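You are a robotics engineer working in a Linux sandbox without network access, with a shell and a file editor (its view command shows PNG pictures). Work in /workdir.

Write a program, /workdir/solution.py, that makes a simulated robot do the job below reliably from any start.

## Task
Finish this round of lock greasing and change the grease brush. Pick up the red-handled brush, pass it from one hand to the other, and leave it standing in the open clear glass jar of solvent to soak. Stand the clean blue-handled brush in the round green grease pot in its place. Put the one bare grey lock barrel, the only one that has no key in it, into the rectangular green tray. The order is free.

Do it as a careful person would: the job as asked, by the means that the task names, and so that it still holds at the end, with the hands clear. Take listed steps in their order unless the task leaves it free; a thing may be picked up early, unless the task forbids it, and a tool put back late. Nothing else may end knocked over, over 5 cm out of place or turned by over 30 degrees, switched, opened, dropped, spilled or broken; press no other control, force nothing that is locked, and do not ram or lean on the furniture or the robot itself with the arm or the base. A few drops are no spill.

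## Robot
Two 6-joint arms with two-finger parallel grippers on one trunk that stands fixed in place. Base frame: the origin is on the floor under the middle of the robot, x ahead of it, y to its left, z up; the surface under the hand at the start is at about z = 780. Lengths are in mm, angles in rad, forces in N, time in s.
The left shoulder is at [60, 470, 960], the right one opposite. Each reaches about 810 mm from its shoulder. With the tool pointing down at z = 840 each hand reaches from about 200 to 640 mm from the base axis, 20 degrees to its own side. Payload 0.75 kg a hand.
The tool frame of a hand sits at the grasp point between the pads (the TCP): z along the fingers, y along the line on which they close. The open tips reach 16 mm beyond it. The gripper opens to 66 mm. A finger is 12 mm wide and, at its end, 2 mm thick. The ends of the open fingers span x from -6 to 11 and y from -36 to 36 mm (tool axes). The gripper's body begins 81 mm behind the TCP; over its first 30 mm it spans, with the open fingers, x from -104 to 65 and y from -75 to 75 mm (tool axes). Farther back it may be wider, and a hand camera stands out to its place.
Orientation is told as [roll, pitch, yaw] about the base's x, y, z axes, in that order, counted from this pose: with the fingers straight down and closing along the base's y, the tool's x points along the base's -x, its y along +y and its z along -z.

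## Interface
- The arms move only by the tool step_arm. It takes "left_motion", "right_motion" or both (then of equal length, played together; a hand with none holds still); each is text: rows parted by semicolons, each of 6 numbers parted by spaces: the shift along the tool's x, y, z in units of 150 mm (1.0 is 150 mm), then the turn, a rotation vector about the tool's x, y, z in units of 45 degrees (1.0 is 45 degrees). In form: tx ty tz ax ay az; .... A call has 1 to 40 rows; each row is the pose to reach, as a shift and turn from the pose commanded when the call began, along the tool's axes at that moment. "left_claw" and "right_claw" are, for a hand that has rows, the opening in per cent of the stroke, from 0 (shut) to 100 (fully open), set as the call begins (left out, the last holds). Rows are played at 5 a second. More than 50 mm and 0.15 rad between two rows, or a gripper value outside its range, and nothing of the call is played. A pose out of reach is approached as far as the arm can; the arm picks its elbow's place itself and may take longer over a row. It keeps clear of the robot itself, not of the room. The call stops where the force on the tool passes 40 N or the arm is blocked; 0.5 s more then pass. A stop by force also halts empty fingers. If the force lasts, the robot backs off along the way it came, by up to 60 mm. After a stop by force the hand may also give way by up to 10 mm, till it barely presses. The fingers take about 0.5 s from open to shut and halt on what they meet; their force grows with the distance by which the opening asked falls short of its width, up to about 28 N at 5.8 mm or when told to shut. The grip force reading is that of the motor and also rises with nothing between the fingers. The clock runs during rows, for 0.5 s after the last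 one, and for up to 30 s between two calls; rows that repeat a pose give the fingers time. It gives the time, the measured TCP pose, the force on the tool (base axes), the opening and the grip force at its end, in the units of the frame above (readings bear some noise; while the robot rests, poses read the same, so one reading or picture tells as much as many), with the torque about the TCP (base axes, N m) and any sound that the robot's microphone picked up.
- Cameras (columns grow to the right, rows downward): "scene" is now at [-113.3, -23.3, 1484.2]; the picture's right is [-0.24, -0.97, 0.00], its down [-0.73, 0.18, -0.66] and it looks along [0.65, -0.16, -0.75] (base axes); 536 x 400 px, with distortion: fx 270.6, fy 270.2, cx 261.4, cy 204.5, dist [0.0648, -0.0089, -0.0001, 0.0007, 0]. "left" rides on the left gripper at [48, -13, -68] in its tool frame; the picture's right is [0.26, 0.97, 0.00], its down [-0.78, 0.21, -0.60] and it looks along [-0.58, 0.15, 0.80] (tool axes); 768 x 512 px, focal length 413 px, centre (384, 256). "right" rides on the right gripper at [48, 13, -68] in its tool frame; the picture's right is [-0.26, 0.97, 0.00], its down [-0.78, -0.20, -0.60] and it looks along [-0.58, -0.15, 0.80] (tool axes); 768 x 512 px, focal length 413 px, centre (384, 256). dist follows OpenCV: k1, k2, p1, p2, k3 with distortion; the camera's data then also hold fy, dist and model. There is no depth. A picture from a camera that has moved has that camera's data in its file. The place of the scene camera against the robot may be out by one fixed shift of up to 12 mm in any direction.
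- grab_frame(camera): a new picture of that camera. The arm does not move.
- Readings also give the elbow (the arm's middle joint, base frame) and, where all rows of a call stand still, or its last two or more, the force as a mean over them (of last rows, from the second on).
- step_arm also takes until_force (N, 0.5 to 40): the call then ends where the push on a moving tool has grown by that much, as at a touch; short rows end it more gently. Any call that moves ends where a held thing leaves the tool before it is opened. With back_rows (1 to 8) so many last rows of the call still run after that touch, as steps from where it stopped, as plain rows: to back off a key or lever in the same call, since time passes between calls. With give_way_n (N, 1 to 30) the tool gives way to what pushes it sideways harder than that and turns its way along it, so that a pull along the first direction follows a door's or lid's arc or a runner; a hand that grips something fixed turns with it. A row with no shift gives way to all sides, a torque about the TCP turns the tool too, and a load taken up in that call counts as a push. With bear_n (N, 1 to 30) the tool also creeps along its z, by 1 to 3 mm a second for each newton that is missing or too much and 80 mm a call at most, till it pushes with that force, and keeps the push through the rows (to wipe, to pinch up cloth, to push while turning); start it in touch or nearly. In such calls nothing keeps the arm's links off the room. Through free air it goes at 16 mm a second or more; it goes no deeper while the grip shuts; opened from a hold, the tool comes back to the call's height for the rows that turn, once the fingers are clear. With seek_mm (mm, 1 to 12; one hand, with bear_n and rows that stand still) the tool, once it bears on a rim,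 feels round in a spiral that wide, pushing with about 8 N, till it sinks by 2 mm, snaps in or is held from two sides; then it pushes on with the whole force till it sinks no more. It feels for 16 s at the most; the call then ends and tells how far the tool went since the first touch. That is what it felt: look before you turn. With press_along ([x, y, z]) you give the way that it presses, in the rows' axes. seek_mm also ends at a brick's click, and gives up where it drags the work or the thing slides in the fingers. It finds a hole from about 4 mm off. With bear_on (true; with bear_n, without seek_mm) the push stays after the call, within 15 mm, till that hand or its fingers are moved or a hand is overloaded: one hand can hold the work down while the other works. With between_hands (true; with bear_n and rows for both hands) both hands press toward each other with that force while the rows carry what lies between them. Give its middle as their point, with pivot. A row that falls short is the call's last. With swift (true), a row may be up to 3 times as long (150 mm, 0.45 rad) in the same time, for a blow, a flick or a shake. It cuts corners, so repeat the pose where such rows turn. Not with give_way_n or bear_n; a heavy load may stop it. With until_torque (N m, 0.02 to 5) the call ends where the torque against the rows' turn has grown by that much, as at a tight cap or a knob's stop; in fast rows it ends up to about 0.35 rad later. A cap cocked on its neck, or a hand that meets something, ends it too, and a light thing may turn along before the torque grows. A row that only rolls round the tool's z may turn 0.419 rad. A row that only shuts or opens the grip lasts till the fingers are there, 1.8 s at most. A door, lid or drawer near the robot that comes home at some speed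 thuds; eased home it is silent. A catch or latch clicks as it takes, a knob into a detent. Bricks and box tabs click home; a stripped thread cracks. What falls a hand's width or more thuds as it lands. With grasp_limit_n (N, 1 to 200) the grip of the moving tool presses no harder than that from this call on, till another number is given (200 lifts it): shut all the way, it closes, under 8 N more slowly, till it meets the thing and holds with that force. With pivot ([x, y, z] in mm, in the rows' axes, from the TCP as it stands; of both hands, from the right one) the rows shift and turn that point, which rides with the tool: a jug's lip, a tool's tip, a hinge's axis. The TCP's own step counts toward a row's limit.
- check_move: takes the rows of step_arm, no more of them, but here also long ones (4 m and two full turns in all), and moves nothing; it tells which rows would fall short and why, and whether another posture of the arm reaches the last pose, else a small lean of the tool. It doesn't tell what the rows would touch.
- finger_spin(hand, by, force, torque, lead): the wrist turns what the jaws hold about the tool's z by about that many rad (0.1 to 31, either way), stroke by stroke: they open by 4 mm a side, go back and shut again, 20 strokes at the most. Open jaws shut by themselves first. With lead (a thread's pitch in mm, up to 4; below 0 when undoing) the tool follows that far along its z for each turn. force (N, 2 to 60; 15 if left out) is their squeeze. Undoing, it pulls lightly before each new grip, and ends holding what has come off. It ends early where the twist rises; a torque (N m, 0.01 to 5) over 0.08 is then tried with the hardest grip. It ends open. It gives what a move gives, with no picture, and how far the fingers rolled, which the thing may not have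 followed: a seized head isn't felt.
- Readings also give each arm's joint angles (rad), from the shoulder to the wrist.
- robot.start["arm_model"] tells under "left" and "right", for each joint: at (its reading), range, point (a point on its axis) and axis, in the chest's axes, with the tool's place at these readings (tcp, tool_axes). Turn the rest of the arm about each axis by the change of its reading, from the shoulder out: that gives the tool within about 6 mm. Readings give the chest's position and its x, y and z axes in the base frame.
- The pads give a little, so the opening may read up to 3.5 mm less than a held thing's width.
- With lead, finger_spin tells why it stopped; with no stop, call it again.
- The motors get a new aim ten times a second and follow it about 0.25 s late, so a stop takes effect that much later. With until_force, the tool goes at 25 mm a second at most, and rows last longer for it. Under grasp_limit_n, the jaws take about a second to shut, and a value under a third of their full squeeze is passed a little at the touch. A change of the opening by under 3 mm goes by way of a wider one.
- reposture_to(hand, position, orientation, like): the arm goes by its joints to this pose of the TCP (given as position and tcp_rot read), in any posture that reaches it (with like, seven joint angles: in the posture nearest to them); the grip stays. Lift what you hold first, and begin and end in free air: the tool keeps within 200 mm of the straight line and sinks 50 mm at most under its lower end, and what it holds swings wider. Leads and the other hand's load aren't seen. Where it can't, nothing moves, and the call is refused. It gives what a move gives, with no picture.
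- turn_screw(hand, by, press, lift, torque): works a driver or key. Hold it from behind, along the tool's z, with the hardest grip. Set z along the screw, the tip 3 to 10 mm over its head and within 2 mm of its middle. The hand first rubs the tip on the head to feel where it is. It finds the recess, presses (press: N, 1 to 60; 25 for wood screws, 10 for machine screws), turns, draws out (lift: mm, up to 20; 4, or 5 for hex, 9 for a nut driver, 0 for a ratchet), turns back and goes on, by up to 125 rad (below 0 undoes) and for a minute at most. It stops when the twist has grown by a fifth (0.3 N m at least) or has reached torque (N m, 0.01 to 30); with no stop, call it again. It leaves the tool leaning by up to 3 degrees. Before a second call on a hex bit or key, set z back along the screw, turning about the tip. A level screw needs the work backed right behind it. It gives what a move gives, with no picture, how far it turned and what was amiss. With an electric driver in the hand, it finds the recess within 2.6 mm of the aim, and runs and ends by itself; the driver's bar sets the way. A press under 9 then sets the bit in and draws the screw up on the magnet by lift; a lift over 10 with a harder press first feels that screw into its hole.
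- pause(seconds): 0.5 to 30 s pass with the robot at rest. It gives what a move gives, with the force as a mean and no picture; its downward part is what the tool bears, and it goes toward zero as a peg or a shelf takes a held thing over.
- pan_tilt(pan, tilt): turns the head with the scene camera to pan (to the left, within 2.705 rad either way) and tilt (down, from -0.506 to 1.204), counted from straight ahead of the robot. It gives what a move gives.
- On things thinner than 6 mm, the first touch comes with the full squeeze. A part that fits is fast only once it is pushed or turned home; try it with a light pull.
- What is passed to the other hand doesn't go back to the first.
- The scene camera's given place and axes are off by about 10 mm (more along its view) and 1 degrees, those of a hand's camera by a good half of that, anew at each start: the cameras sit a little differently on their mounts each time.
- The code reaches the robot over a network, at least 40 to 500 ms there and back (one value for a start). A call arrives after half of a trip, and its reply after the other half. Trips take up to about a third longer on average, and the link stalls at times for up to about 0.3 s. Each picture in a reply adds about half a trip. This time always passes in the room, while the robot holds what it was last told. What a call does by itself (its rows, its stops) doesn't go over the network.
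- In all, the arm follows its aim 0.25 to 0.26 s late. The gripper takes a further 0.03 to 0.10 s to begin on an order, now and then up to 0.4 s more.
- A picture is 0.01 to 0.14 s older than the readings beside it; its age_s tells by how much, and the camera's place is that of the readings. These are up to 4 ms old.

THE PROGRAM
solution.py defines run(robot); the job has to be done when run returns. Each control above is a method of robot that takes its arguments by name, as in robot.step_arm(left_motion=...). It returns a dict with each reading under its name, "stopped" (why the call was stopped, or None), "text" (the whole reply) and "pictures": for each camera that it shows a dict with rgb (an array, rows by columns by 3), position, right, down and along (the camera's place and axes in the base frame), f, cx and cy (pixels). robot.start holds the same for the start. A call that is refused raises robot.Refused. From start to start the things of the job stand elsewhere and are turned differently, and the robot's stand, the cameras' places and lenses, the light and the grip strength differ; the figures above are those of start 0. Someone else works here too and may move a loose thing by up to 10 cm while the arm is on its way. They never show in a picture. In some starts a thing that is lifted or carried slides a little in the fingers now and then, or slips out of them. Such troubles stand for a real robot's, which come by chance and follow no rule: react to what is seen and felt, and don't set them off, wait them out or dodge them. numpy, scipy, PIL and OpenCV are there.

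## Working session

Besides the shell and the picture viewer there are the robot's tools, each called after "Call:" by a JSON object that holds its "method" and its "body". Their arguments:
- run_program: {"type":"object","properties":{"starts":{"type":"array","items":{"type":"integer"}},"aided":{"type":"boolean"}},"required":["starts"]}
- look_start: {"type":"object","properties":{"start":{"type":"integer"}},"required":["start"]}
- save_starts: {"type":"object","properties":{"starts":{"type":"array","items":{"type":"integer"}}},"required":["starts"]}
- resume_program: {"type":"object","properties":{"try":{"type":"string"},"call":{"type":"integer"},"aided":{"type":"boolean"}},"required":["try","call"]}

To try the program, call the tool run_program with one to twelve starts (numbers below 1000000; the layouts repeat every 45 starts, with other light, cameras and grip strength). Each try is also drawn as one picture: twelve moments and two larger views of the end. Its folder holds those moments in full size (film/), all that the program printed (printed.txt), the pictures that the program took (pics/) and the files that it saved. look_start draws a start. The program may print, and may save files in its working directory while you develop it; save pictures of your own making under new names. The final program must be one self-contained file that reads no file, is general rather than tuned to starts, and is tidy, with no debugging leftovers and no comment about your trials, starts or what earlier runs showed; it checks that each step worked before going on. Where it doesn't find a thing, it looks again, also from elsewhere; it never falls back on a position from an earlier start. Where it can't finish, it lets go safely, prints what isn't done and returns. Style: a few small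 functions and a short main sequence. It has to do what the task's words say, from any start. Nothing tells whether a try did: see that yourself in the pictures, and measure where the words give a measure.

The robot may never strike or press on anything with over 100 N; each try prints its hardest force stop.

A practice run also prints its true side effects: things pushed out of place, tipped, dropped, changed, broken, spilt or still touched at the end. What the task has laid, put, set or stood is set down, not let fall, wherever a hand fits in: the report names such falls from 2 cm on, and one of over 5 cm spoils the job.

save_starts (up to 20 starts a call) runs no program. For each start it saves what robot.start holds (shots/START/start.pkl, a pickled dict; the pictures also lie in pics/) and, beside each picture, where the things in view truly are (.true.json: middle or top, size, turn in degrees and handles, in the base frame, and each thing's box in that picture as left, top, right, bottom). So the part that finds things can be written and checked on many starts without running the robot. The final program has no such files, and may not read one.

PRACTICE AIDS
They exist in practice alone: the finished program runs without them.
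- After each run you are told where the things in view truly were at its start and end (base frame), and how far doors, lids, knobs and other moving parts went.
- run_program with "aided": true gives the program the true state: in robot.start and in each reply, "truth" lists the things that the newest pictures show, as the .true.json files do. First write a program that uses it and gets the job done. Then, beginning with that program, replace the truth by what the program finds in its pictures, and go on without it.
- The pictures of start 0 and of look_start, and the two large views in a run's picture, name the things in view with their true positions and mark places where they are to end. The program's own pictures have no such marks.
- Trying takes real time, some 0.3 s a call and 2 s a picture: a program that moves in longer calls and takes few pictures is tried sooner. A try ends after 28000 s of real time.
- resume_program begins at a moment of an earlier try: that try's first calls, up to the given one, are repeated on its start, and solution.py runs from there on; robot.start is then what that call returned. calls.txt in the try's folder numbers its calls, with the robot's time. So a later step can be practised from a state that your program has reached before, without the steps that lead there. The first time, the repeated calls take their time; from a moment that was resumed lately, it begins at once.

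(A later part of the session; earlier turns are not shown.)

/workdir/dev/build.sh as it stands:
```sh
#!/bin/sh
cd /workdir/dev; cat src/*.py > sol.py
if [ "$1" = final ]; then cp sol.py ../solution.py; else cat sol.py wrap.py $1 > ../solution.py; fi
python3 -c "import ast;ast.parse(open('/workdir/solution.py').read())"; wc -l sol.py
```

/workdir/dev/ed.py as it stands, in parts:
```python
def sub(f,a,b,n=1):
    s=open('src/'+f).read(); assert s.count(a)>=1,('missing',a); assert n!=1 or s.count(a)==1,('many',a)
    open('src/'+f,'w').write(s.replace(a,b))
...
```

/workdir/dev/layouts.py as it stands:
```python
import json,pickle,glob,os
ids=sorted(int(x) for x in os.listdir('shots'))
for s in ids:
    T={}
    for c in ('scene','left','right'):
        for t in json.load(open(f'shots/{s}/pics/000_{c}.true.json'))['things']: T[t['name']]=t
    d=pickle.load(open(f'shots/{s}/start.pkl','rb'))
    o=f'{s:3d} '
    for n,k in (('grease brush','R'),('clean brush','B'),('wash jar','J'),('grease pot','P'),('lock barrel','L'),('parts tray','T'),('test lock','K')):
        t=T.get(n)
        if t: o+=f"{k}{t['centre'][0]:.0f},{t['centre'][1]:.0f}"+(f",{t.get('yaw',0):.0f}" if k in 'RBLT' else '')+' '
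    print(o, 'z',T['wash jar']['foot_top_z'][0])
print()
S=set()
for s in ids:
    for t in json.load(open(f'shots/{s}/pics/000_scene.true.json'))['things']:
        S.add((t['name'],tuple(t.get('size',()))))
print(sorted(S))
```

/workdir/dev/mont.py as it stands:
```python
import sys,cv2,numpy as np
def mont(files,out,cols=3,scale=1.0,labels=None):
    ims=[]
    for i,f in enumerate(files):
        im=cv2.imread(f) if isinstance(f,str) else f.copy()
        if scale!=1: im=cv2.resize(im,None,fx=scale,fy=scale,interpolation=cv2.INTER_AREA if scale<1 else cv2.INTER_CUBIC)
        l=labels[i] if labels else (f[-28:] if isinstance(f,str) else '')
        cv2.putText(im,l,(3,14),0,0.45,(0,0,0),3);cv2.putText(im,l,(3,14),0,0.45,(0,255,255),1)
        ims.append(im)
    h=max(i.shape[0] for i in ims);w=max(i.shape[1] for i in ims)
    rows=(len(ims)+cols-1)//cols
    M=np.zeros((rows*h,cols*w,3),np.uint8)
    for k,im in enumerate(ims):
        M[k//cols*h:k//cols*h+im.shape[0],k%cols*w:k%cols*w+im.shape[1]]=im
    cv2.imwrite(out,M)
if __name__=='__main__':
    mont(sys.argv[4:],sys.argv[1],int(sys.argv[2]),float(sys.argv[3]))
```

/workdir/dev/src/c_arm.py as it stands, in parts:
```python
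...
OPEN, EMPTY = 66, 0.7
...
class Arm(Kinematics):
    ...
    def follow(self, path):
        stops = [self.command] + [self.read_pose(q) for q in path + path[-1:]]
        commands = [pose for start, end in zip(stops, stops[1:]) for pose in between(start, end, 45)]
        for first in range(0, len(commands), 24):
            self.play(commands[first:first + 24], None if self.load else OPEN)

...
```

```bash
cd /workdir/dev; cat src/e_job.py; cat wrap.py; cat ed.py; cat rl.py
```

```text
# ---------------------------------------------------------------- the workplace

class Workplace:
    """Both arms, and what the pictures have told about the bench."""

    def __init__(self, robot):
        self.arms = [Arm(robot, "left"), Arm(robot, "right")]
        self.places, self.free_spots = {}, []
        self.clutter = map_points(np.ones(MAP_SIZE[::-1] // 30), BENCH + 130, 30)  # until it is seen
        self.surveys, self.calibrated, self.is_known = 0, False, False
        self.passed_to = {}

    def other(self, arm):
        return self.arms[arm is self.arms[0]]

    def holder(self, name):
        return next((arm for arm in self.arms if arm.load == name), None)

    def where(self, name):
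        arm = self.holder(name)
        if not arm and name not in self.places:
            raise Trouble(f"the {name} is not to be seen")
        return arm.pose @ arm.hold if arm else self.places[name]

    def obstacles(self, arm, but=None):
        other = self.other(arm)
        things = [outline(name, self.where(name)) for name in self.places if name not in (but, arm.load)]
        body = [box_points(pose, boxes, 5) for pose, boxes, _ in other.parts(other.joints, other.width)[:3]]
        return np.vstack([self.clutter] + things + body)

    def choose(self, arm, options, but=None):
        """The cheapest option within reach, counting tight room and long ways; its cost is inf if there is none."""
        cloud, best = self.obstacles(arm, but), (np.inf, None, None, None)
        for cost, near, at, opening in sorted(options, key=lambda option: option[0]):
            if cost < best[0] and arm.reaches(near, at):
                q = arm.joints_for(near)
                room = min(arm.clearance(arm.joints_for(at), cloud, opening, working=True),
                           arm.clearance(q, cloud), 30)
                cost += 3 * abs(q - arm.joints).max() + (150 / room - 5 if room > 1 else np.inf)
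                if cost < best[0]:
                    best = cost, near, at, opening
        return best

    def travel(self, arm, goal):
        """Move by the joints, over the top of whatever is in the way."""
        cloud, start = self.obstacles(arm), arm.read_joints(arm.command)
        enough = min(30, arm.clearance(start, cloud), arm.clearance(goal, cloud)) - 3
        best_room, best_path = -np.inf, None
        for via, lift in itertools.product(([], [arm.home]), (0, 0.12, 0.25, 0.45)):
            stops = [start] + [q - [0, lift, 0, 0, 0, 0] for q in [start, *via, goal]] + [goal]
            path = [q for a, b in zip(stops, stops[1:])
                    for q in np.linspace(a, b, 1 + int(np.ceil(norm((b - a) * [14, 14, 14, 9, 9, 9]))))[1:]] or [goal]
            room = min(arm.clearance(q, cloud) for q in path)
            if room > best_room:
                best_room, best_path = room, path
            if room >= enough:
                break
        if best_room < min(enough, 8):
            raise Trouble(f"the {arm.name} arm has no clear way")
        arm.follow(best_path, None if arm.load else OPEN)

    def go(self, arm, options, but=None):
        """Travel to the best option's first pose; give back that pose, its second one and its opening."""
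        cost, *option = self.choose(arm, options, but)
        if np.isinf(cost):
            raise Trouble(f"the {arm.name} hand has no reach or room for its next step")
        self.travel(arm, arm.joints_for(option[0]))
        return option

    def close_in(self, arm, options, drift, but=None):
        """As go, but look again on arrival, and follow until things stay where they were seen."""
        self.go(arm, options(), but)
        for _ in range(4):
            steady = drift() < 12
            option = self.go(arm, options(), but)
            if steady:
                return option
        raise Trouble("things keep moving")

    def park(self, *arms):
        for arm in arms or self.arms:
            self.travel(arm, arm.home)

    def survey(self):
        """Look over the whole bench with both hands, each time from a little elsewhere."""
        aside = apply(turn("z", 2.4 * self.surveys), 30 * AHEAD) * (self.surveys > 0)
        self.surveys, shots = self.surveys + 1, []
        self.park()
        for arm in self.arms:
            for view in SURVEY:
                if np.isfinite(self.choose(arm, survey_views(arm, view, aside))[0]):
                    self.go(arm, survey_views(arm, view, aside))
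                    shots.append(arm.look())
            self.park(arm)
        self.calibrated = self.calibrated or calibrate(self.arms, shots) > 200
        found = {name: (find_brush if name in BRUSHES else find_shape)(shots, name) for name in THINGS}
        self.places = {name: pose for name, (score, pose) in found.items() if score > 0.55 or self.holder(name)}
        self.free_spots, self.clutter = find_free_spots(shots), find_clutter(shots)
        for name in set(HEIGHT) & set(self.places):
            local = abs(apply(inv(self.places[name]), self.clutter)[:, :2])
            self.clutter = self.clutter[np.any(local > RADIUS.get(name, TRAY_HALF) + 15, axis=1)]
        self.is_known = True

    def watch(self, arm, target, best_way):
        self.go(arm, viewpoints(arm, target, best_way))
        return arm.look()

    def refind(self, name, shots):
        """Find a thing again in new shots; tell how far it is from where it was thought to be."""
        old, arm = self.where(name), self.holder(name)
        if name in BRUSHES:
            score, pose = find_brush(shots, name, arm and arm.pose, old[:3, 0])
        else:
            score, pose = find_shape(shots, name, old)
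        if score < 0.35 or distance(pose, old) > (150 if score > 0.55 else 12):
            raise Trouble(f"the {name} is not seen where it was")
        self.places[name] = pose
        if arm:
            arm.hold = inv(arm.pose) @ frame(pose[:3, 3], pose[:3, 0], arm.pose[:3, 2])
        return distance(pose, old)


# ---------------------------------------------------------------- the job

def grasps(work, name, from_tip):
    return brush_grasps(work.where(name), from_tip) if name in BRUSHES else barrel_grasps(work.where(name))


def descend(arm, pose, depths, opening=None):
    arm.glide(raised(pose, 40), opening)
    arm.glide(raised(pose, 18))
    arm.press_down(pose, depths)


def ascend(arm, pose, way_out):
    arm.glide(raised(pose, 55))
    arm.glide(way_out)


def pick_up(work, arm, name, from_tip=None):
    near, at, opening = work.close_in(arm, lambda: grasps(work, name, from_tip),
                                      lambda: work.refind(name, [arm.look()]), but=name)
    try:
        descend(arm, at, (-5, 3, 9), opening)
        arm.grip(name, work.where(name))
    finally:
        ascend(arm, at, near)


def set_down(work, arm, option):
    near, at, opening = option
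    try:
        descend(arm, at, (-6, 3, 8) if apply(at, PINCH)[2] < BENCH + 13 else (-6, 0))
        work.places[arm.load] = work.where(arm.load)
        arm.release(opening)
    finally:
        ascend(arm, at, near)


def lay_on_bench(work, arm):
    """Lay the load on a free spot that the other hand reaches too."""
    shoulders = np.array([each.shoulder[:2] for each in work.arms])
    spots = [(norm(shoulders - spot[:2], axis=1).max() / 4 + abs(spot[0] - 420) / 5, spot) for spot in work.free_spots]
    spots.sort(key=lambda spot: spot[0])
    set_down(work, arm, work.go(arm, set_downs(arm, spots[:40], [0])))


def hand_over(work, giver):
    """Pass the brush to the other hand; the first lets go only once the second has it."""
    taker, name = work.other(giver), giver.load
    work.park(taker)
    work.go(giver, offerings(giver, taker))
    near, at, _ = work.close_in(taker, lambda: takings(giver.pose, giver.hold),
                                lambda: work.refind(name, [taker.look()]), but=name)
    try:
        taker.glide(backed(at, 40))
        taker.creep(backed(at, 15))
        taker.creep(at)
        taker.grip(name, work.where(name))
    except Trouble:
        taker.glide(near)
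        raise
    giver.release(OPEN)
    work.passed_to[name] = taker
    giver.glide(backed(giver.pose, 90))
    work.park(giver)
    return taker


def stand_in(work, arm, vessel):
    """Stand the held brush in the vessel while the other hand's camera watches."""
    name, watcher = arm.load, work.other(arm)

    def drift(shot=None):
        shot = shot or work.watch(watcher, work.where(vessel)[:3, 3] + 190 * UP, arm.pose[:3, 1])
        return max(work.refind(vessel, [shot]), work.refind(name, [shot]))

    way_out, at, _ = work.close_in(arm, lambda: standings(arm.hold, vessel, work.where(vessel)), drift)
    goal = inv(work.where(vessel)) @ at @ arm.hold
    try:
        arm.glide(raised(way_out, -35))
        arm.creep(raised(way_out, at[2, 3] + 25 - way_out[2, 3]))
        if drift(watcher.look()) > 20:
            raise Trouble(f"the {name} is not where it should be in the {vessel}")
        at = work.where(vessel) @ goal @ inv(arm.hold)
        arm.press_down(at, (-8, 0))
        work.places[name] = work.where(name)
        arm.release(OPEN)
        way_out = backed(at, 90)
    finally:
        arm.glide(way_out)
    work.refind(name, [watcher.look(), arm.look()])


def put_in_tray(work, arm):
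    """Set the held barrel down in the tray while the other hand's camera watches."""
    def look():
        return [work.watch(work.other(arm), work.where("tray")[:3, 3], UP)]

    option = work.close_in(arm, lambda: tray_options(work, arm), lambda: work.refind("tray", look()))
    set_down(work, arm, option)
    work.park()
    shots = [work.watch(arm, work.where("barrel")[:3, 3], UP)]
    work.refind("tray", shots)
    work.refind("barrel", shots)


def tray_options(work, arm):
    return set_downs(arm, tray_spots(work.where("tray")), (0, 5, 10, 15, 25))


def move_barrel(work, name, vessel):
    """Take the barrel to the tray, by way of the bench's middle if no one hand reaches both."""
    def span(arm, thing):
        return norm(work.where(thing)[:2, 3] - arm.shoulder[:2])

    def suits_tray(arm):
        return span(arm, vessel) < max(700, span(work.other(arm), vessel) + 10)

    arm = work.holder(name)
    if not arm:
        arm = min(work.arms, key=lambda each: work.choose(each, grasps(work, name, None), name)[0] - 60 * suits_tray(each))
        pick_up(work, arm, name)
    if suits_tray(arm):
        put_in_tray(work, arm)
    else:
        lay_on_bench(work, arm)


def move_brush(work, name, vessel):
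    """Take a brush to its vessel. The red one changes hands on the way, the blue one only if it has to."""
    def must_pass(arm):
        too_far = norm(work.where(vessel)[:2, 3] - arm.shoulder[:2]) > 740
        return name not in work.passed_to and (name == "red brush" or too_far)

    def from_tip(arm):
        return 110 if must_pass(arm) else 155

    def effort(arm):
        last = work.other(arm) if must_pass(arm) else arm
        stretch = max(norm(work.where(vessel)[:2, 3] - last.shoulder[:2]) - 680, 0)
        detour = 30 * must_pass(arm) + 1000 * (work.passed_to.get(name, arm) is not arm)
        return work.choose(arm, grasps(work, name, from_tip(arm)), name)[0] + stretch + detour

    arm = work.holder(name)
    if not arm:
        arm = min(work.arms, key=effort)
        pick_up(work, arm, name, from_tip(arm))
    stand_in(work, hand_over(work, arm) if must_pass(arm) else arm, vessel)


def is_inside(work, name, vessel):
    """Whether the thing was last seen resting in the vessel."""
    if work.holder(name) or not {name, vessel} <= set(work.places):
        return False
    point, axis = (inv(work.places[vessel]) @ work.places[name])[:3, [3, 0]].T
    if vessel == "tray":
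        return np.all(abs(point[:2]) < TRAY_HALF - 5)
    at_rim = point + axis * (HEIGHT[vessel] - point[2]) / min(axis[2], -0.01)
    return axis[2] < -0.5 and point[2] < 35 and norm(at_rim[:2]) < RADIUS[vessel] + 5


def achieve(work, move, name, vessel):
    """Move a thing into its vessel; after any trouble, look over the bench anew and go on."""
    for _ in range(7):
        try:
            if not work.is_known:
                work.survey()
            for arm in work.arms:
                if arm.load not in (None, name):
                    lay_on_bench(work, arm)
            if not is_inside(work, name, vessel):
                move(work, name, vessel)
                work.park()
            if is_inside(work, name, vessel):
                return
        except Trouble as trouble:
            print(f"Looking again: {trouble}.")
            work.is_known = False
    let_go(work)


def let_go(work):
    """Lay down whatever is still held, and clear the hands away."""
    for arm in work.arms:
        try:
            if arm.load:
                lay_on_bench(work, arm)
            work.park(arm)
        except Trouble as trouble:
            print(f"Could not clear the {arm.name} hand: {trouble}.")


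def run(robot):
    work = Workplace(robot)
    steps = [(move_barrel, "barrel", "tray"), (move_brush, "red brush", "jar"), (move_brush, "blue brush", "pot")]
    for move, name, vessel in steps:
        achieve(work, move, name, vessel)
    for _, name, vessel in steps:
        if not is_inside(work, name, vessel):
            print(f"Not done: the {name} is not in the {vessel}.")


# ======================= development logging only
import pickle, time, traceback, builtins
_TN={'red brush':'grease brush','blue brush':'clean brush','jar':'wash jar','pot':'grease pot','tray':'parts tray','barrel':'lock barrel'}
_out=None;_LOG=[];_TR={};_W=[]
np.set_printoptions(precision=1,suppress=True,linewidth=220)
def _p(*a):
    global _out
    if _out is None: _out=open('out.txt','w')
    _out.write(' '.join(str(x) for x in a)+'\n'); _out.flush()
_N=[]
class _Stop(Exception): pass
def print(*a):
    builtins.print(*a); _p('!!',*a); _N.append(1)
    if len(_N)>=_MAXT: raise _Stop
_MAXT=2
def _tp(n):
    t=_TR.get(_TN[n]); return t and (t['centre'],t['yaw'],t['tilt'],t['foot_top_z'])
def _d(P): return None if P is None else f'{P[:3,3]} x{P[:3,0]*10} z{P[:3,2]*10}'
class _Robot:
    def __init__(s,robot): s.r=robot; s.start=robot.start; s.Refused=robot.Refused; s.rec('start',{},robot.start)
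    def rec(s,name,kw,r):
        d={k:v for k,v in r.items() if k!='pictures'}
        d['pictures']={c:{k:(v if k!='rgb' else cv2.imencode('.jpg',v[...,::-1],[1,97,cv2.IMWRITE_JPEG_SAMPLING_FACTOR,cv2.IMWRITE_JPEG_SAMPLING_FACTOR_444])[1]) for k,v in p.items()} for c,p in r.get('pictures',{}).items()}
        d['call']=name; d['kw']=kw
        if _W: d['arms']={a.name:(a.error.copy(),a.load,a.hold,a.joints) for a in _W[0].arms}; d['places']=dict(_W[0].places)
        _LOG.append(d)
        for t in r.get('truth') or []: _TR[t['name']]=t
    def __getattr__(s,name):
        def f(**kw):
            r=getattr(s.r,name)(**kw); s.rec(name,kw,r)
            if name=='grab_frame': _p(len(_LOG)-1,'PIC',kw['camera'])
            return r
        return f
def _hook(owner,name,after=None,before=None):
    g=globals(); f=getattr(owner,name) if owner else g[name]
    def w(*a,**k):
        if before: before(*a,**k)
        r=None;t=time.process_time()
        try: r=f(*a,**k); return r
        finally:
            _hook.dt=time.process_time()-t
            if after: after(r,*a,**k)
    setattr(owner,name,w) if owner else g.__setitem__(name,w)
def _play(r,a,commands,opening=None,**k):
    d=_LOG[-1];h=a.name
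    if 'time_s' not in d: return
    low=min(apply(a.pose,[x,y*a.width/2,16])[2] for x in (-3,8.5) for y in (-1,1))-BENCH
    ex=[l for l in d['text'].split('\n') if not l.startswith(('time_s','left_','right_','chest','head','left joints','right joints','stopped in'))]
    _p(len(_LOG)-1,h[0],f"t{d['time_s']} n{len(commands)}",'' if opening is None else f'o{opening:.0f}',a.pose[:3,3],f'low{low:.1f} lag',a.reading[:3,3]-a.command[:3,3],f'{np.degrees(norm(rotvec(inv(a.command)@a.reading))):.1f}','F',np.array(d[h+'_ft_force']).round(),'w',a.width,'TOUCH' if r else (d['stopped'] or ''),k or '',ex or '',_tp(a.load) if a.load else '')
_hook(Arm,'play',_play)
def _found(r,shots,name,*a,**k):
    if r: _p('  find',name,len(shots),round(r[0],2),None if r[1] is None else (apply(r[1],[-130.5*(name in BRUSHES),0,0]),round(np.degrees(np.arctan2(r[1][1,0],r[1][0,0]))),round(np.degrees(np.arcsin(-r[1][2,0])))),'true',_tp(name),f'{_hook.dt:.1f}s')
_hook(None,'find_brush',_found);_hook(None,'find_shape',_found)
_hook(None,'calibrate',lambda r,arms,shots:_p('  calibrate',r,*[(np.degrees(a.error[:6]),a.error[6:12],np.degrees(a.error[12:])) for a in arms]))
_hook(Workplace,'__init__',lambda r,w,robot:_W.append(w))
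_hook(Workplace,'choose',lambda r,w,a,o,*_,**k:getattr(o,'__name__','')=='survey_views' or r and _p('  choose',a.name,getattr(o,'__name__',''),round(r[0],1),_d(r[2]),r[3],f'{_hook.dt:.1f}s'))
_hook(Workplace,'refind',lambda r,w,n,s:w.holder(n) and _p('  hold',_d(w.holder(n).hold)))
for _n in ('pick_up','hand_over','stand_in','put_in_tray','lay_on_bench'):
    _hook(None,_n,before=lambda w,a,*r,_n=_n:_p('==',_n,a.name,*r))
_run=run
def run(robot):
    try: _run(_Robot(robot))
    except _Stop: pass
    except Exception: _p(traceback.format_exc()); raise
    finally:
        pickle.dump(_LOG,open('log.pkl','wb'))
        if _W: pickle.dump((_W[0].clutter,_W[0].free_spots),open('clutter.pkl','wb'))
def sub(f,a,b,n=1):
    s=open('src/'+f).read(); assert s.count(a)>=1,('missing',a); assert n!=1 or s.count(a)==1,('many',a)
    open('src/'+f,'w').write(s.replace(a,b))
def cut(f,a,b,new):
    s=open('src/'+f).read(); i=s.index(a); j=s.index(b,i+1) if b else len(s)
    open('src/'+f,'w').write(s[:i]+new+s[j:])
"""replay helpers for logs written by wrap.py"""
import sys,pickle,time
from mont import mont
import glob
exec(''.join(open(f).read() for f in sorted(glob.glob('/workdir/dev/src/*.py'))))
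np.set_printoptions(precision=1,suppress=True,linewidth=200)
def dec(p):
    p=dict(p)
    if p['rgb'].ndim<3: p['rgb']=cv2.imdecode(p['rgb'],1)[...,::-1].copy()
    return p
class Run:
    def __init__(s,name):
        s.L=pickle.load(open(glob.glob(f'/workdir/runs/{name}/log.pkl')[-1],'rb'))
        s.start=dict(s.L[0]); s.start['pictures']={c:dec(p) for c,p in s.L[0]['pictures'].items()}
        s.arms={h:Arm(s,h) for h in ('left','right')}
        s.at(len(s.L)-1)
        s.pics=[i for i,d in enumerate(s.L) if d['call']=='grab_frame']
    def at(s,i):
        for h,a in s.arms.items():
            _,a.load,a.hold,a.joints=s.L[i]['arms'][h]; a.error=s.L[-1]['arms'][h][0]
        return s.L[i]['places']
    def shot(s,i):
        (c,p),=s.L[i]['pictures'].items(); return Shot(s.arms[c],dec(p))
def paint(sh):
    im=np.zeros_like(sh.rgb)
    for k,col in (('seen',(90,90,90)),('bench',(255,255,255)),('metal',(120,0,160)),('steel',(0,200,255)),('pot',(100,160,0)),('tray',(0,160,100)),('steel',(0,200,255)),('bristles',(200,130,60)),('yellow',(255,255,0)),('red brush',(255,0,0)),('blue brush',(0,0,255))): im[sh.masks[k]]=col
    return im
if __name__=='__main__':
    ims=[];lab=[];masks='m' in sys.argv[1];scale=float(sys.argv[2]);cols=int(sys.argv[1].strip('m'))
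    for a in sys.argv[3:]:
        if '_' in a: R=Run(a);nm=a;continue
        sh=R.shot(int(a));ims.append(sh.rgb[...,::-1]);lab.append(f'{nm} {a} {sh.arm.name}')
        if masks: ims.append(paint(sh)[...,::-1]);lab.append('')
    mont(ims,'/workdir/pics/m1.png',cols,scale,lab)
```

```bash
cd /workdir/dev; python3 - <<'E'
from ed import *
sub('e_job.py','arm.follow(best_path, None if arm.load else OPEN)','arm.follow(best_path)')
E
./build.sh; python3 layouts.py | head -60
```

```text
969 sol.pyTraceback (most recent call last):
  File "/workdir/dev/layouts.py", line 2, in <module>
    ids=sorted(int(x) for x in os.listdir('shots'))
                               ~~~~~~~~~~^^^^^^^^^
FileNotFoundError: [Errno 2] No such file or directory: 'shots'
```

Call:
{"method": "run_program", "body": {"starts": [0,1], "aided": true}}

```text
start 0: the program ran to its end; ended at 388 s after 152 calls; force stops 0; side effects: none; picture: runs/014_start0/film.png
truly, at the start (base frame, mm): grease brush middle [341.0, -83.0, 784.0], turned 117.0 degrees; wash jar middle [495.0, 148.0, 821.0], turned 1.0 degrees; clean brush middle [432.0, -348.0, 784.0], turned 88.0 degrees; grease pot middle [550.0, -228.0, 814.0], turned 119.0 degrees; lock barrel middle [566.0, -136.0, 786.0], turned 112.0 degrees; parts tray middle [579.0, -3.0, 797.0], turned 161.0 degrees; sample key middle [610.0, 240.0, 855.0], turned 90.0 degrees; test lock middle [610.0, 246.0, 832.0], turned to 0.0 degrees (shut 0.0, open 90.0)
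truly, at the end (base frame, mm): grease brush middle [532.0, 170.0, 889.0], turned -147.0 degrees; wash jar middle [495.0, 148.0, 821.0], turned 1.0 degrees; clean brush middle [432.0, -348.0, 784.0], turned 88.0 degrees; grease pot middle [550.0, -228.0, 814.0], turned 119.0 degrees; lock barrel middle [572.0, 12.0, 790.0], turned -96.0 degrees; parts tray middle [571.0, -6.0, 797.0], turned 161.0 degrees; zero key middle [554.0, -514.0, 830.0], slid to -0.0 (shut 0.0, open 6.0); count key middle [554.0, -543.0, 830.0], slid to -0.0 (shut 0.0, open 6.0); grease pump middle [657.0, 550.0, 976.0], slid to -0.0 (shut 0.0, open 22.0)
truly, parts that move: test lock turns from 0 (shut) to 90 (open) degrees: 0 at the start, 0 to 0 on the way, 0 at the end; grease pump slides from 0 (shut) to 22 (open) mm: -0 at the start, -0 to -0 on the way, -0 at the end; zero key slides from 0 (shut) to 6 (open) mm: -0 at the start, -0 to -0 on the way, -0 at the end; spare key turns from -30 (shut) to 150 (open) degrees: -0 at the start, -0 to -0 on the way, -0 at the end; count key slides from 0 (shut) to 6 (open) mm: -0 at the start, -0 to -0 on the way, -0 at the end
Looking again: the red brush is not seen where it was.
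Looking again: the red brush is not to be seen.

start 1: the program ran to its end; ended at 347 s after 155 calls; force stops 0; side effects: brush is still touched; brush does not stay where it was left; picture: runs/014_start1/film.png
truly, at the start (base frame, mm): grease brush middle [350.0, -156.0, 784.0], turned 75.0 degrees; wash jar middle [578.0, 232.0, 821.0], turned -61.0 degrees; clean brush middle [453.0, -244.0, 784.0], turned 90.0 degrees; grease pot middle [562.0, -192.0, 814.0], turned 14.0 degrees; lock barrel middle [566.0, -36.0, 786.0], turned 112.0 degrees; parts tray middle [632.0, 96.0, 797.0], turned 177.0 degrees
truly, at the end (base frame, mm): grease brush middle [591.0, 233.0, 1036.0], turned -169.0 degrees; wash jar middle [578.0, 232.0, 821.0], turned -61.0 degrees; clean brush middle [453.0, -244.0, 784.0], turned 90.0 degrees; grease pot middle [562.0, -192.0, 814.0], turned 14.0 degrees; parts tray middle [626.0, 99.0, 797.0], turned 177.0 degrees; lock set middle [792.0, 234.0, 803.0], turned 141.0 degrees; key pair middle [789.0, 273.0, 796.0], turned -39.0 degrees; lock set middle [783.0, 226.0, 795.0], turned -51.0 degrees; key pair middle [779.0, 188.0, 788.0], turned -102.0 degrees; key pair middle [795.0, 144.0, 808.0], turned 15.0 degrees; lock set middle [816.0, 282.0, 814.0], turned 136.0 degrees; key pair middle [817.0, 171.0, 795.0], turned 38.0 degrees; lock set middle [806.0, 314.0, 792.0], turned -80.0 degrees; lock set middle [787.0, 120.0, 795.0], turned 104.0 degrees; lock set middle [838.0, 192.0, 801.0], turned -16.0 degrees; parts tray middle [615.0, 475.0, 797.0], turned 178.0 degrees
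truly, parts that move: test lock turns from 0 (shut) to 90 (open) degrees: 0 at the start, 0 to 0 on the way, 0 at the end; zero key slides from 0 (shut) to 6 (open) mm: -0 at the start, -0 to -0 on the way, -0 at the end; count key slides from 0 (shut) to 6 (open) mm: -0 at the start, -0 to -0 on the way, -0 at the end; spare key turns from -30 (shut) to 150 (open) degrees: -0 at the start, -0 to -0 on the way, -0 at the end; desk lamp switch slides from 0 (shut) to 2 (open) mm: -0 at the start, -0 to -0 on the way, -0 at the end; grease pump slides from 0 (shut) to 22 (open) mm: -0 at the start, -0 to -0 on the way, -0 at the end
Looking again: the left hand has no reach or room for its next step.
Looking again: the right hand has no reach or room for its next step.
```

```bash
cd /workdir; grep -v "o66\|PIC" runs/014_start0/out.txt | cut -c1-260
```

```text
  calibrate 1290 (array([-0.2, -0.2,  0.4, -0.8,  1.4, -2.7]), array([ 0.6, -0.8,  1.2,  2.7,  1.3, -1.7]), array([-0.1,  0.1,  0.2])) (array([ 1.3,  0.3, -0.3, -3.3,  0.4, -1.4]), array([-0.6,  0.8, -1.3, -2.4,  1.5, -1.4]), array([ 0.1, -0.6, -0.6]))
  find red brush 12 0.93 (array([339. , -83.4, 784. ]), 117, 0) true ([341.0, -83.0, 784.0], 117.0, 0, [780.0, 788.0]) 0.5s
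  find blue brush 12 0.86 (array([ 430.4, -348.1,  782.8]), 88, 0) true ([432.0, -348.0, 784.0], 88.0, 0, [780.0, 788.0]) 0.2s
  find jar 12 0.87 (array([491., 150., 780.]), 0, 0) true ([495.0, 148.0, 821.0], 1.0, 0, [780.0, 863.0]) 0.4s
  find pot 12 0.89 (array([ 548., -228.,  780.]), 0, 0) true ([550.0, -228.0, 814.0], 119.0, 0, [780.0, 848.0]) 0.5s
  find tray 12 0.94 (array([576.,  -2., 780.]), 160, 0) true ([579.0, -3.0, 797.0], 161.0, 0, [780.0, 815.0]) 1.1s
  find barrel 12 0.8 (array([ 566., -136.,  786.]), 115, 0) true ([566.0, -136.0, 786.0], 112.0, 88, [779.0, 794.0]) 2.3s
  choose left barrel_grasps inf None None 0.0s
  choose right barrel_grasps 31.6 [ 563.8 -133.3  795.7] x[ 4.1 -9.1  0.9] z[ 1.2 -0.4 -9.9] 36 0.1s
== pick_up right barrel
  choose right barrel_grasps 31.6 [ 563.8 -133.3  795.7] x[ 4.1 -9.1  0.9] z[ 1.2 -0.4 -9.9] 36 0.1s
  find barrel 1 0.84 (array([ 562., -132.,  786.]), 115, 0) true ([566.0, -136.0, 786.0], 112.0, 88, [779.0, 794.0]) 0.6s
  choose right barrel_grasps 25.8 [ 559.8 -129.3  795.7] x[ 4.1 -9.1  0.9] z[ 1.2 -0.4 -9.9] 36 0.0s
37 r t103.9 n4 o36 [ 560.8 -128.5  842.5] low44.7 lag [1.1 0.9 6.9] 0.7 F [1. 0. 5.] w 35.9    
38 r t105.1 n2  [ 560.3 -127.5  821.3] low23.5 lag [0.5 1.8 7.6] 0.5 F [-2. -1.  4.] w 35.9    
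39 r t106.9 n5  [ 561.  -129.1  800.1] low2.4 lag [1.7 2.1 7.1] 0.5 F [-4. -2.  5.] w 35.9    
40 r t108.1 n2  [ 561.5 -128.8  797. ] low-0.9 lag [ 3.4  2.6 11.3] 0.7 F [19. 12. 13.] w 36.2    
41 r t109.1 n1  [ 561.4 -128.8  797.1] low-0.8 lag [3.3 2.6 7.1] 0.7 F [3. 1. 8.] w 36.3    
42 r t110.7 n3 o0 [ 559.9 -129.2  796.2] low-0.5 lag [1.8 2.3 6.2] 0.4 F [-14. -10.   5.] w 12.3    
43 r t112.3 n4  [ 555.4 -132.7  827. ] low30.5 lag [ -4.4  -3.3 -23.7] 2.1 F [-1. -1. -8.] w 12.2    ([561.0, -139.0, 817.0], 87.0, 87, [809.0, 825.0])
44 r t113.9 n3  [ 558.3 -150.5  866.2] low69.8 lag [ -4.4  -1.2 -26.2] 2.7 F [ 2.  2. -8.] w 12.2    ([564.0, -157.0, 857.0], 78.0, 87, [849.0, 865.0])
== put_in_tray right
  choose right set_downs 64.7 [563.2  12.9 800.5] x[ 0.5 -9.3 -3.5] z[ 3.6  3.5 -8.7] 20.2 2.8s
45 r t119.9 n12  [539.1 -35.7 852.8] low53.8 lag [ -1.8  -2.7 -25.2] 2.5 F [24. 19. -3.] w 12.3    ([546.0, -38.0, 842.0], -126.0, 112, [827.0, 856.0])
  choose left viewpoints -44.8 [ 447.6  127.5 1025.5] x[-5.   8.7 -0. ] z[  0.  -0. -10.] 66 0.0s
  find tray 1 0.97 (array([578.,  -2., 780.]), 160, 0) true ([579.0, -3.0, 797.0], 161.0, 0, [780.0, 815.0]) 0.3s
  choose right set_downs 68.2 [565.4   8.3 798.8] x[-0.4  9.3  3.5] z[ 3.6  3.4 -8.7] 20.3 2.9s
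49 r t136.0 n24  [542.2   1.5 891.9] low94.8 lag [ 0.3 -0.1  1.1] 0.2 F [-15. -13.  -1.] w 12.3    ([547.0, 8.0, 883.0], -143.0, 88, [873.0, 893.0])
50 r t138.2 n7  [541.2   9.3 895.6] low98.5 lag [0.4 0.1 1.7] 0.1 F [6. 4. 5.] w 12.3    ([549.0, 17.0, 888.0], -146.0, 72, [874.0, 902.0])
51 r t139.8 n4  [563.8  10.5 841.3] low44.2 lag [-1.7  2.3  2.5] 0.2 F [-24. -21.   1.] w 12.3    ([571.0, 17.0, 834.0], -146.0, 72, [820.0, 848.0])
52 r t141.0 n2  [563.7  11.  823. ] low26.0 lag [-1.7  2.8  6.3] 0.4 F [2. 2. 5.] w 12.3    ([571.0, 18.0, 816.0], -146.0, 72, [802.0, 830.0])
53 r t142.6 n4  [565.9   7.3 802.4] low5.3 lag [-1.3  2.   3.9] 0.4 F [-19. -16.   5.] w 12.3    ([574.0, 14.0, 795.0], -147.0, 73, [781.0, 809.0])
54 r t143.8 n2  [569.8  10.5 801.3] low4.2 lag [3.1 4.  9.4] 1.0 F [19. 16.  7.] w 12.5    ([577.0, 17.0, 794.0], -150.0, 75, [781.0, 808.0])
55 r t144.8 n1  [568.8   9.5 801.5] low4.4 lag [2.  3.2 4.1] 0.3 F [-11. -10.   3.] w 12.5    ([576.0, 16.0, 794.0], -151.0, 75, [781.0, 808.0])
56 r t146.2 n2 o18 [569.8   8.8 802.8] low4.7 lag [3.  2.5 5.4] 0.3 F [-20. -18.   3.] w 18.0    
57 r t147.9 n2 o20 [570.1   8.8 803.1] low4.7 lag [3.3 2.5 5.7] 0.4 F [-3. -2.  4.] w 19.8    
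58 r t149.3 n3  [566.5   5.7 834.2] low35.7 lag [  1.   -2.4 -19.6] 1.5 F [-6. -7. -5.] w 20.1    
59 r t150.8 n3  [541.    7.3 867.5] low69.0 lag [  0.2  -1.8 -26.4] 2.1 F [27. 24. -1.] w 20.1    
  choose right viewpoints -44.2 [ 445.4 -115.3 1038.4] x[-5.  -8.7 -0. ] z[  0.   0. -10.] 66 0.0s
  find tray 1 0.97 (array([566.,  -2., 780.]), 160, 0) true ([571.0, -6.0, 797.0], 161.0, 0, [780.0, 815.0]) 0.3s
  find barrel 1 0.91 (array([570.,  18., 786.]), 85, 0) true ([572.0, 12.0, 790.0], -96.0, 88, [783.0, 798.0]) 0.6s
  choose left brush_grasps 9.8 [330.4 -66.3 794.2] x[-4.5  8.9 -1. ] z[ 0.5 -0.9 -9.9] 32 0.0s
  choose right brush_grasps 5.4 [330.9 -67.3 794. ] x[-4.5  8.9  0. ] z[  0.   0. -10.] 32 0.0s
== pick_up right red brush 110
  choose right brush_grasps 5.4 [330.9 -67.3 794. ] x[-4.5  8.9  0. ] z[  0.   0. -10.] 32 0.0s
  find red brush 1 0.78 (array([338.3, -83.1, 784. ]), 117, 0) true ([341.0, -83.0, 784.0], 117.0, 0, [780.0, 788.0]) 0.0s
  choose right brush_grasps 0.0 [330.2 -67.  794. ] x[-4.5  8.9  0. ] z[  0.   0. -10.] 32 0.0s
74 r t193.3 n4 o32 [330.9 -64.5 840. ] low43.8 lag [0.7 2.4 6. ] 0.7 F [-0.  2.  6.] w 31.9    
75 r t194.5 n2  [332.3 -65.4 820.1] low23.8 lag [2.1 1.6 8. ] 0.8 F [1. 2. 6.] w 31.9    
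76 r t196.3 n5  [331.2 -67.4 798.3] low2.2 lag [3.3 1.2 7.3] 1.2 F [3. 2. 6.] w 31.9    
77 r t197.5 n2  [330.  -68.1 795.7] low-0.4 lag [ 3.1  0.2 12. ] 1.0 F [-4. -6. 13.] w 31.4    
78 r t198.5 n1  [330.  -68.2 795.8] low-0.3 lag [3.1 0.1 7.4] 0.9 F [ -9. -13.   7.] w 31.6    
79 r t200.1 n3 o0 [330.9 -67.8 795.7] low-0.3 lag [4.  0.5 7.3] 1.0 F [-3. -7.  8.] w 6.4    
80 r t201.7 n4  [329.8 -69.6 831.5] low35.3 lag [ -0.3  -2.5 -17.5] 1.7 F [ 2.  2. -9.] w 6.4    ([341.0, -85.0, 820.0], 117.0, 1, [814.0, 826.0])
81 r t203.1 n3  [319.5 -48.5 870.2] low74.0 lag [  0.7  -3.7 -18.8] 1.8 F [ 1.  0. -8.] w 6.4    ([331.0, -64.0, 858.0], 117.0, 1, [852.0, 865.0])
== hand_over right
  choose right offerings 4.3 [400. -60. 930.] x[10.  0.  0.] z[ 0.   8.7 -5. ] 66 0.2s
83 r t210.3 n24  [363.2 -41.7 908.7] low116.0 lag [ -0.8   0.6 -11.9] 1.4 F [12. 10. -6.] w 6.4    ([349.0, -38.0, 898.0], 19.0, 52, [870.0, 927.0])
84 r t212.5 n7  [398.1 -58.9 916.5] low125.5 lag [ -1.7   1.3 -13.5] 1.3 F [14. 10. -7.] w 6.4    ([384.0, -49.0, 910.0], 0.0, 58, [903.0, 918.0])
  choose left takings 0.8 [347.9 -45.5 912.3] x[10.   0.1 -0.2] z[ 0.1 -9.7 -2.5] 66 0.0s
  find red brush 1 0.58 (array([377.9, -50.5, 911.7]), 0, 1) true ([384.0, -50.0, 912.0], 0.0, 58, [904.0, 920.0]) 0.0s
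  hold [110.4  -0.    8.7] x[10.  -0.  -0.1] z[ 0.1 -0.  10. ]
  choose left takings -5.0 [338.  -47.1 914.1] x[10.   0.  -0.1] z[-0.  -8.7 -4.9] 66 0.0s
89 l t227.7 n4  [336.4  -8.9 937.9] low121.1 lag [-1.6  3.4  4.2] 0.6 F [-8. 11.  3.] w 66.1    
90 l t229.9 n7  [339.8 -35.5 922.2] low105.5 lag [0.1 1.8 5.2] 0.3 F [-8. 12.  3.] w 66.1    
91 l t231.3 n3  [337.3 -46.  914.7] low97.9 lag [-0.5  2.9  5.8] 0.2 F [-8. 12.  4.] w 66.1    
92 l t233.1 n3 o0 [337.6 -46.8 914.4] low125.4 lag [-0.2  2.1  5.6] 0.3 F [-7. 13.  3.] w 2.7    
93 r t234.5 n2 o12 [398.5 -60.7 919.8] low126.1 lag [ -1.4  -0.5 -10.3] 1.2 F [ 6.  3. -6.] w 12.4    
95 r t237.9 n5  [ 399.4 -134.3  957.5] low140.7 lag [ 0.3  4.  -8.1] 0.8 F [13.  7. -6.] w 66.0    
== stand_in left jar
  choose left standings 10.0 [520.1 150.  954.2] x[-1.4  0.  -9.9] z[ 9.9  0.  -1.4] 66 0.0s
98 l t254.1 n24  [333.8  38.6 912.7] low117.3 lag [  0.6   0.5 -11.7] 1.2 F [ 10. -11.  -3.] w 2.3    ([351.0, 0.0, 933.0], -70.0, 109, [863.0, 1004.0])
99 l t259.9 n24  [447.7 147.7 973.6] low177.6 lag [  0.5  -1.2 -12.7] 1.4 F [  9. -12.  -3.] w 2.3    ([431.0, 112.0, 953.0], -123.0, 146, [893.0, 1013.0])
100 l t264.5 n19  [ 509.   152.2 1089.7] low299.0 lag [-0.6  2.1  8.6] 1.4 F [ 1. -1.  7.] w 2.3    ([508.0, 149.0, 1045.0], -172.0, 95, [915.0, 1175.0])
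  choose right viewpoints -42.4 [ 381.1  -80.2 1139.5] x[-2.4 -9.1 -3.4] z[ 0.9  3.3 -9.4] 66 0.0s
  find jar 1 0.81 (array([491., 149., 780.]), 0, 0) true ([495.0, 148.0, 821.0], 1.0, 0, [780.0, 863.0]) 0.0s
  find red brush 1 0.68 (array([ 504.7,  151.1, 1043.5]), -172, 81) true ([508.0, 149.0, 1043.0], -174.0, 95, [913.0, 1173.0]) 0.0s
  hold [176.8   0.   -0.4] x[10.   0.  -0.2] z[ 0.2  0.  10. ]
  choose left standings 0.1 [523.2 149.  959.5] x[-1.2 -0.  -9.9] z[ 9.9 -0.  -1.2] 66 0.0s
103 l t271.6 n2  [ 510.2  151.6 1088.3] low297.8 lag [-2.6  2.6  1.9] 0.7 F [-10.  11.  -1.] w 2.6    ([510.0, 148.0, 1044.0], -179.0, 95, [914.0, 1174.0])
104 l t272.9 n2  [ 511.6  150.5 1060.6] low270.1 lag [-1.2  1.4  9.2] 1.3 F [ 1. -1.  6.] w 2.6    ([512.0, 147.0, 1016.0], -172.0, 95, [886.0, 1146.0])
105 l t276.3 n13  [514.7 148.2 982.1] low191.7 lag [0.9 0.4 6.8] 1.0 F [1. 1. 5.] w 2.6    ([514.0, 146.0, 938.0], 176.0, 94, [807.0, 1068.0])
  find jar 1 0.69 (array([491., 150., 780.]), 0, 0) true ([495.0, 148.0, 821.0], 1.0, 0, [780.0, 863.0]) 0.0s
  find red brush 1 0.7 (array([511.9, 148.4, 938.3]), 178, 82) true ([514.0, 146.0, 937.0], 176.0, 94, [807.0, 1068.0]) 0.0s
  hold [174.4   0.    0.8] x[10.  -0.  -0.1] z[ 0.1 -0.  10. ]
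107 l t278.4 n4  [519.4 149.5 962.4] low171.9 lag [-2.6 -0.   4.2] 0.4 F [-8.  8.  4.] w 2.6    ([519.0, 147.0, 918.0], 173.0, 94, [788.0, 1048.0])
108 l t279.6 n2  [522.8 150.4 958.2] low167.7 lag [-2.6  0.5  5.3] 0.3 F [-11.  10.   4.] w 2.6    ([522.0, 147.0, 914.0], 177.0, 94, [783.0, 1044.0])
109 l t281.0 n2 o9 [523.1 150.  956.7] low166.2 lag [-2.2  0.1  3.8] 0.3 F [-7.  8.  5.] w 8.9    
111 l t284.4 n5  [438.3 147.3 959.2] low167.9 lag [ 4.7 -2.7 -9.3] 1.3 F [  9. -11.  -8.] w 65.9    
  find red brush 2 0.66 (array([584.8, 257.7, 784. ]), -128, 0) true ([528.0, 148.0, 913.0], 180.0, 96, [783.0, 1042.0]) 0.0s
  choose left brush_grasps 16.1 [600.8 278.2 794.2] x[-6.1 -7.8 -1. ] z[ 0.6  0.8 -9.9] 32 0.0s
  choose right brush_grasps inf None None 0.0s
== pick_up left red brush 155
  choose left brush_grasps 16.1 [600.8 278.2 794.2] x[-6.1 -7.8 -1. ] z[ 0.6  0.8 -9.9] 32 0.0s
  find red brush 1 0 None true ([528.0, 148.0, 913.0], 180.0, 96, [783.0, 1042.0]) 0.0s
!! Looking again: the red brush is not seen where it was.
  find red brush 12 0.12 (array([ 560.4,  149.4, 1083.6]), -2, -75) true ([532.0, 170.0, 889.0], -147.0, 125, [782.0, 997.0]) 0.3s
  find blue brush 12 0.86 (array([ 430.3, -348.2,  782.9]), 88, 0) true ([432.0, -348.0, 784.0], 88.0, 0, [780.0, 788.0]) 0.1s
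  find jar 12 0.78 (array([491., 150., 780.]), 0, 0) true ([495.0, 148.0, 821.0], 1.0, 0, [780.0, 863.0]) 0.3s
  find pot 12 0.92 (array([ 549., -228.,  780.]), 0, 0) true ([550.0, -228.0, 814.0], 119.0, 0, [780.0, 848.0]) 0.3s
  find tray 12 0.95 (array([568.,  -4., 780.]), 160, 0) true ([571.0, -6.0, 797.0], 161.0, 0, [780.0, 815.0]) 0.9s
  find barrel 12 0.72 (array([572.,  16., 786.]), 85, 0) true ([572.0, 12.0, 790.0], -96.0, 88, [783.0, 798.0]) 1.8s
!! Looking again: the red brush is not to be seen.
```

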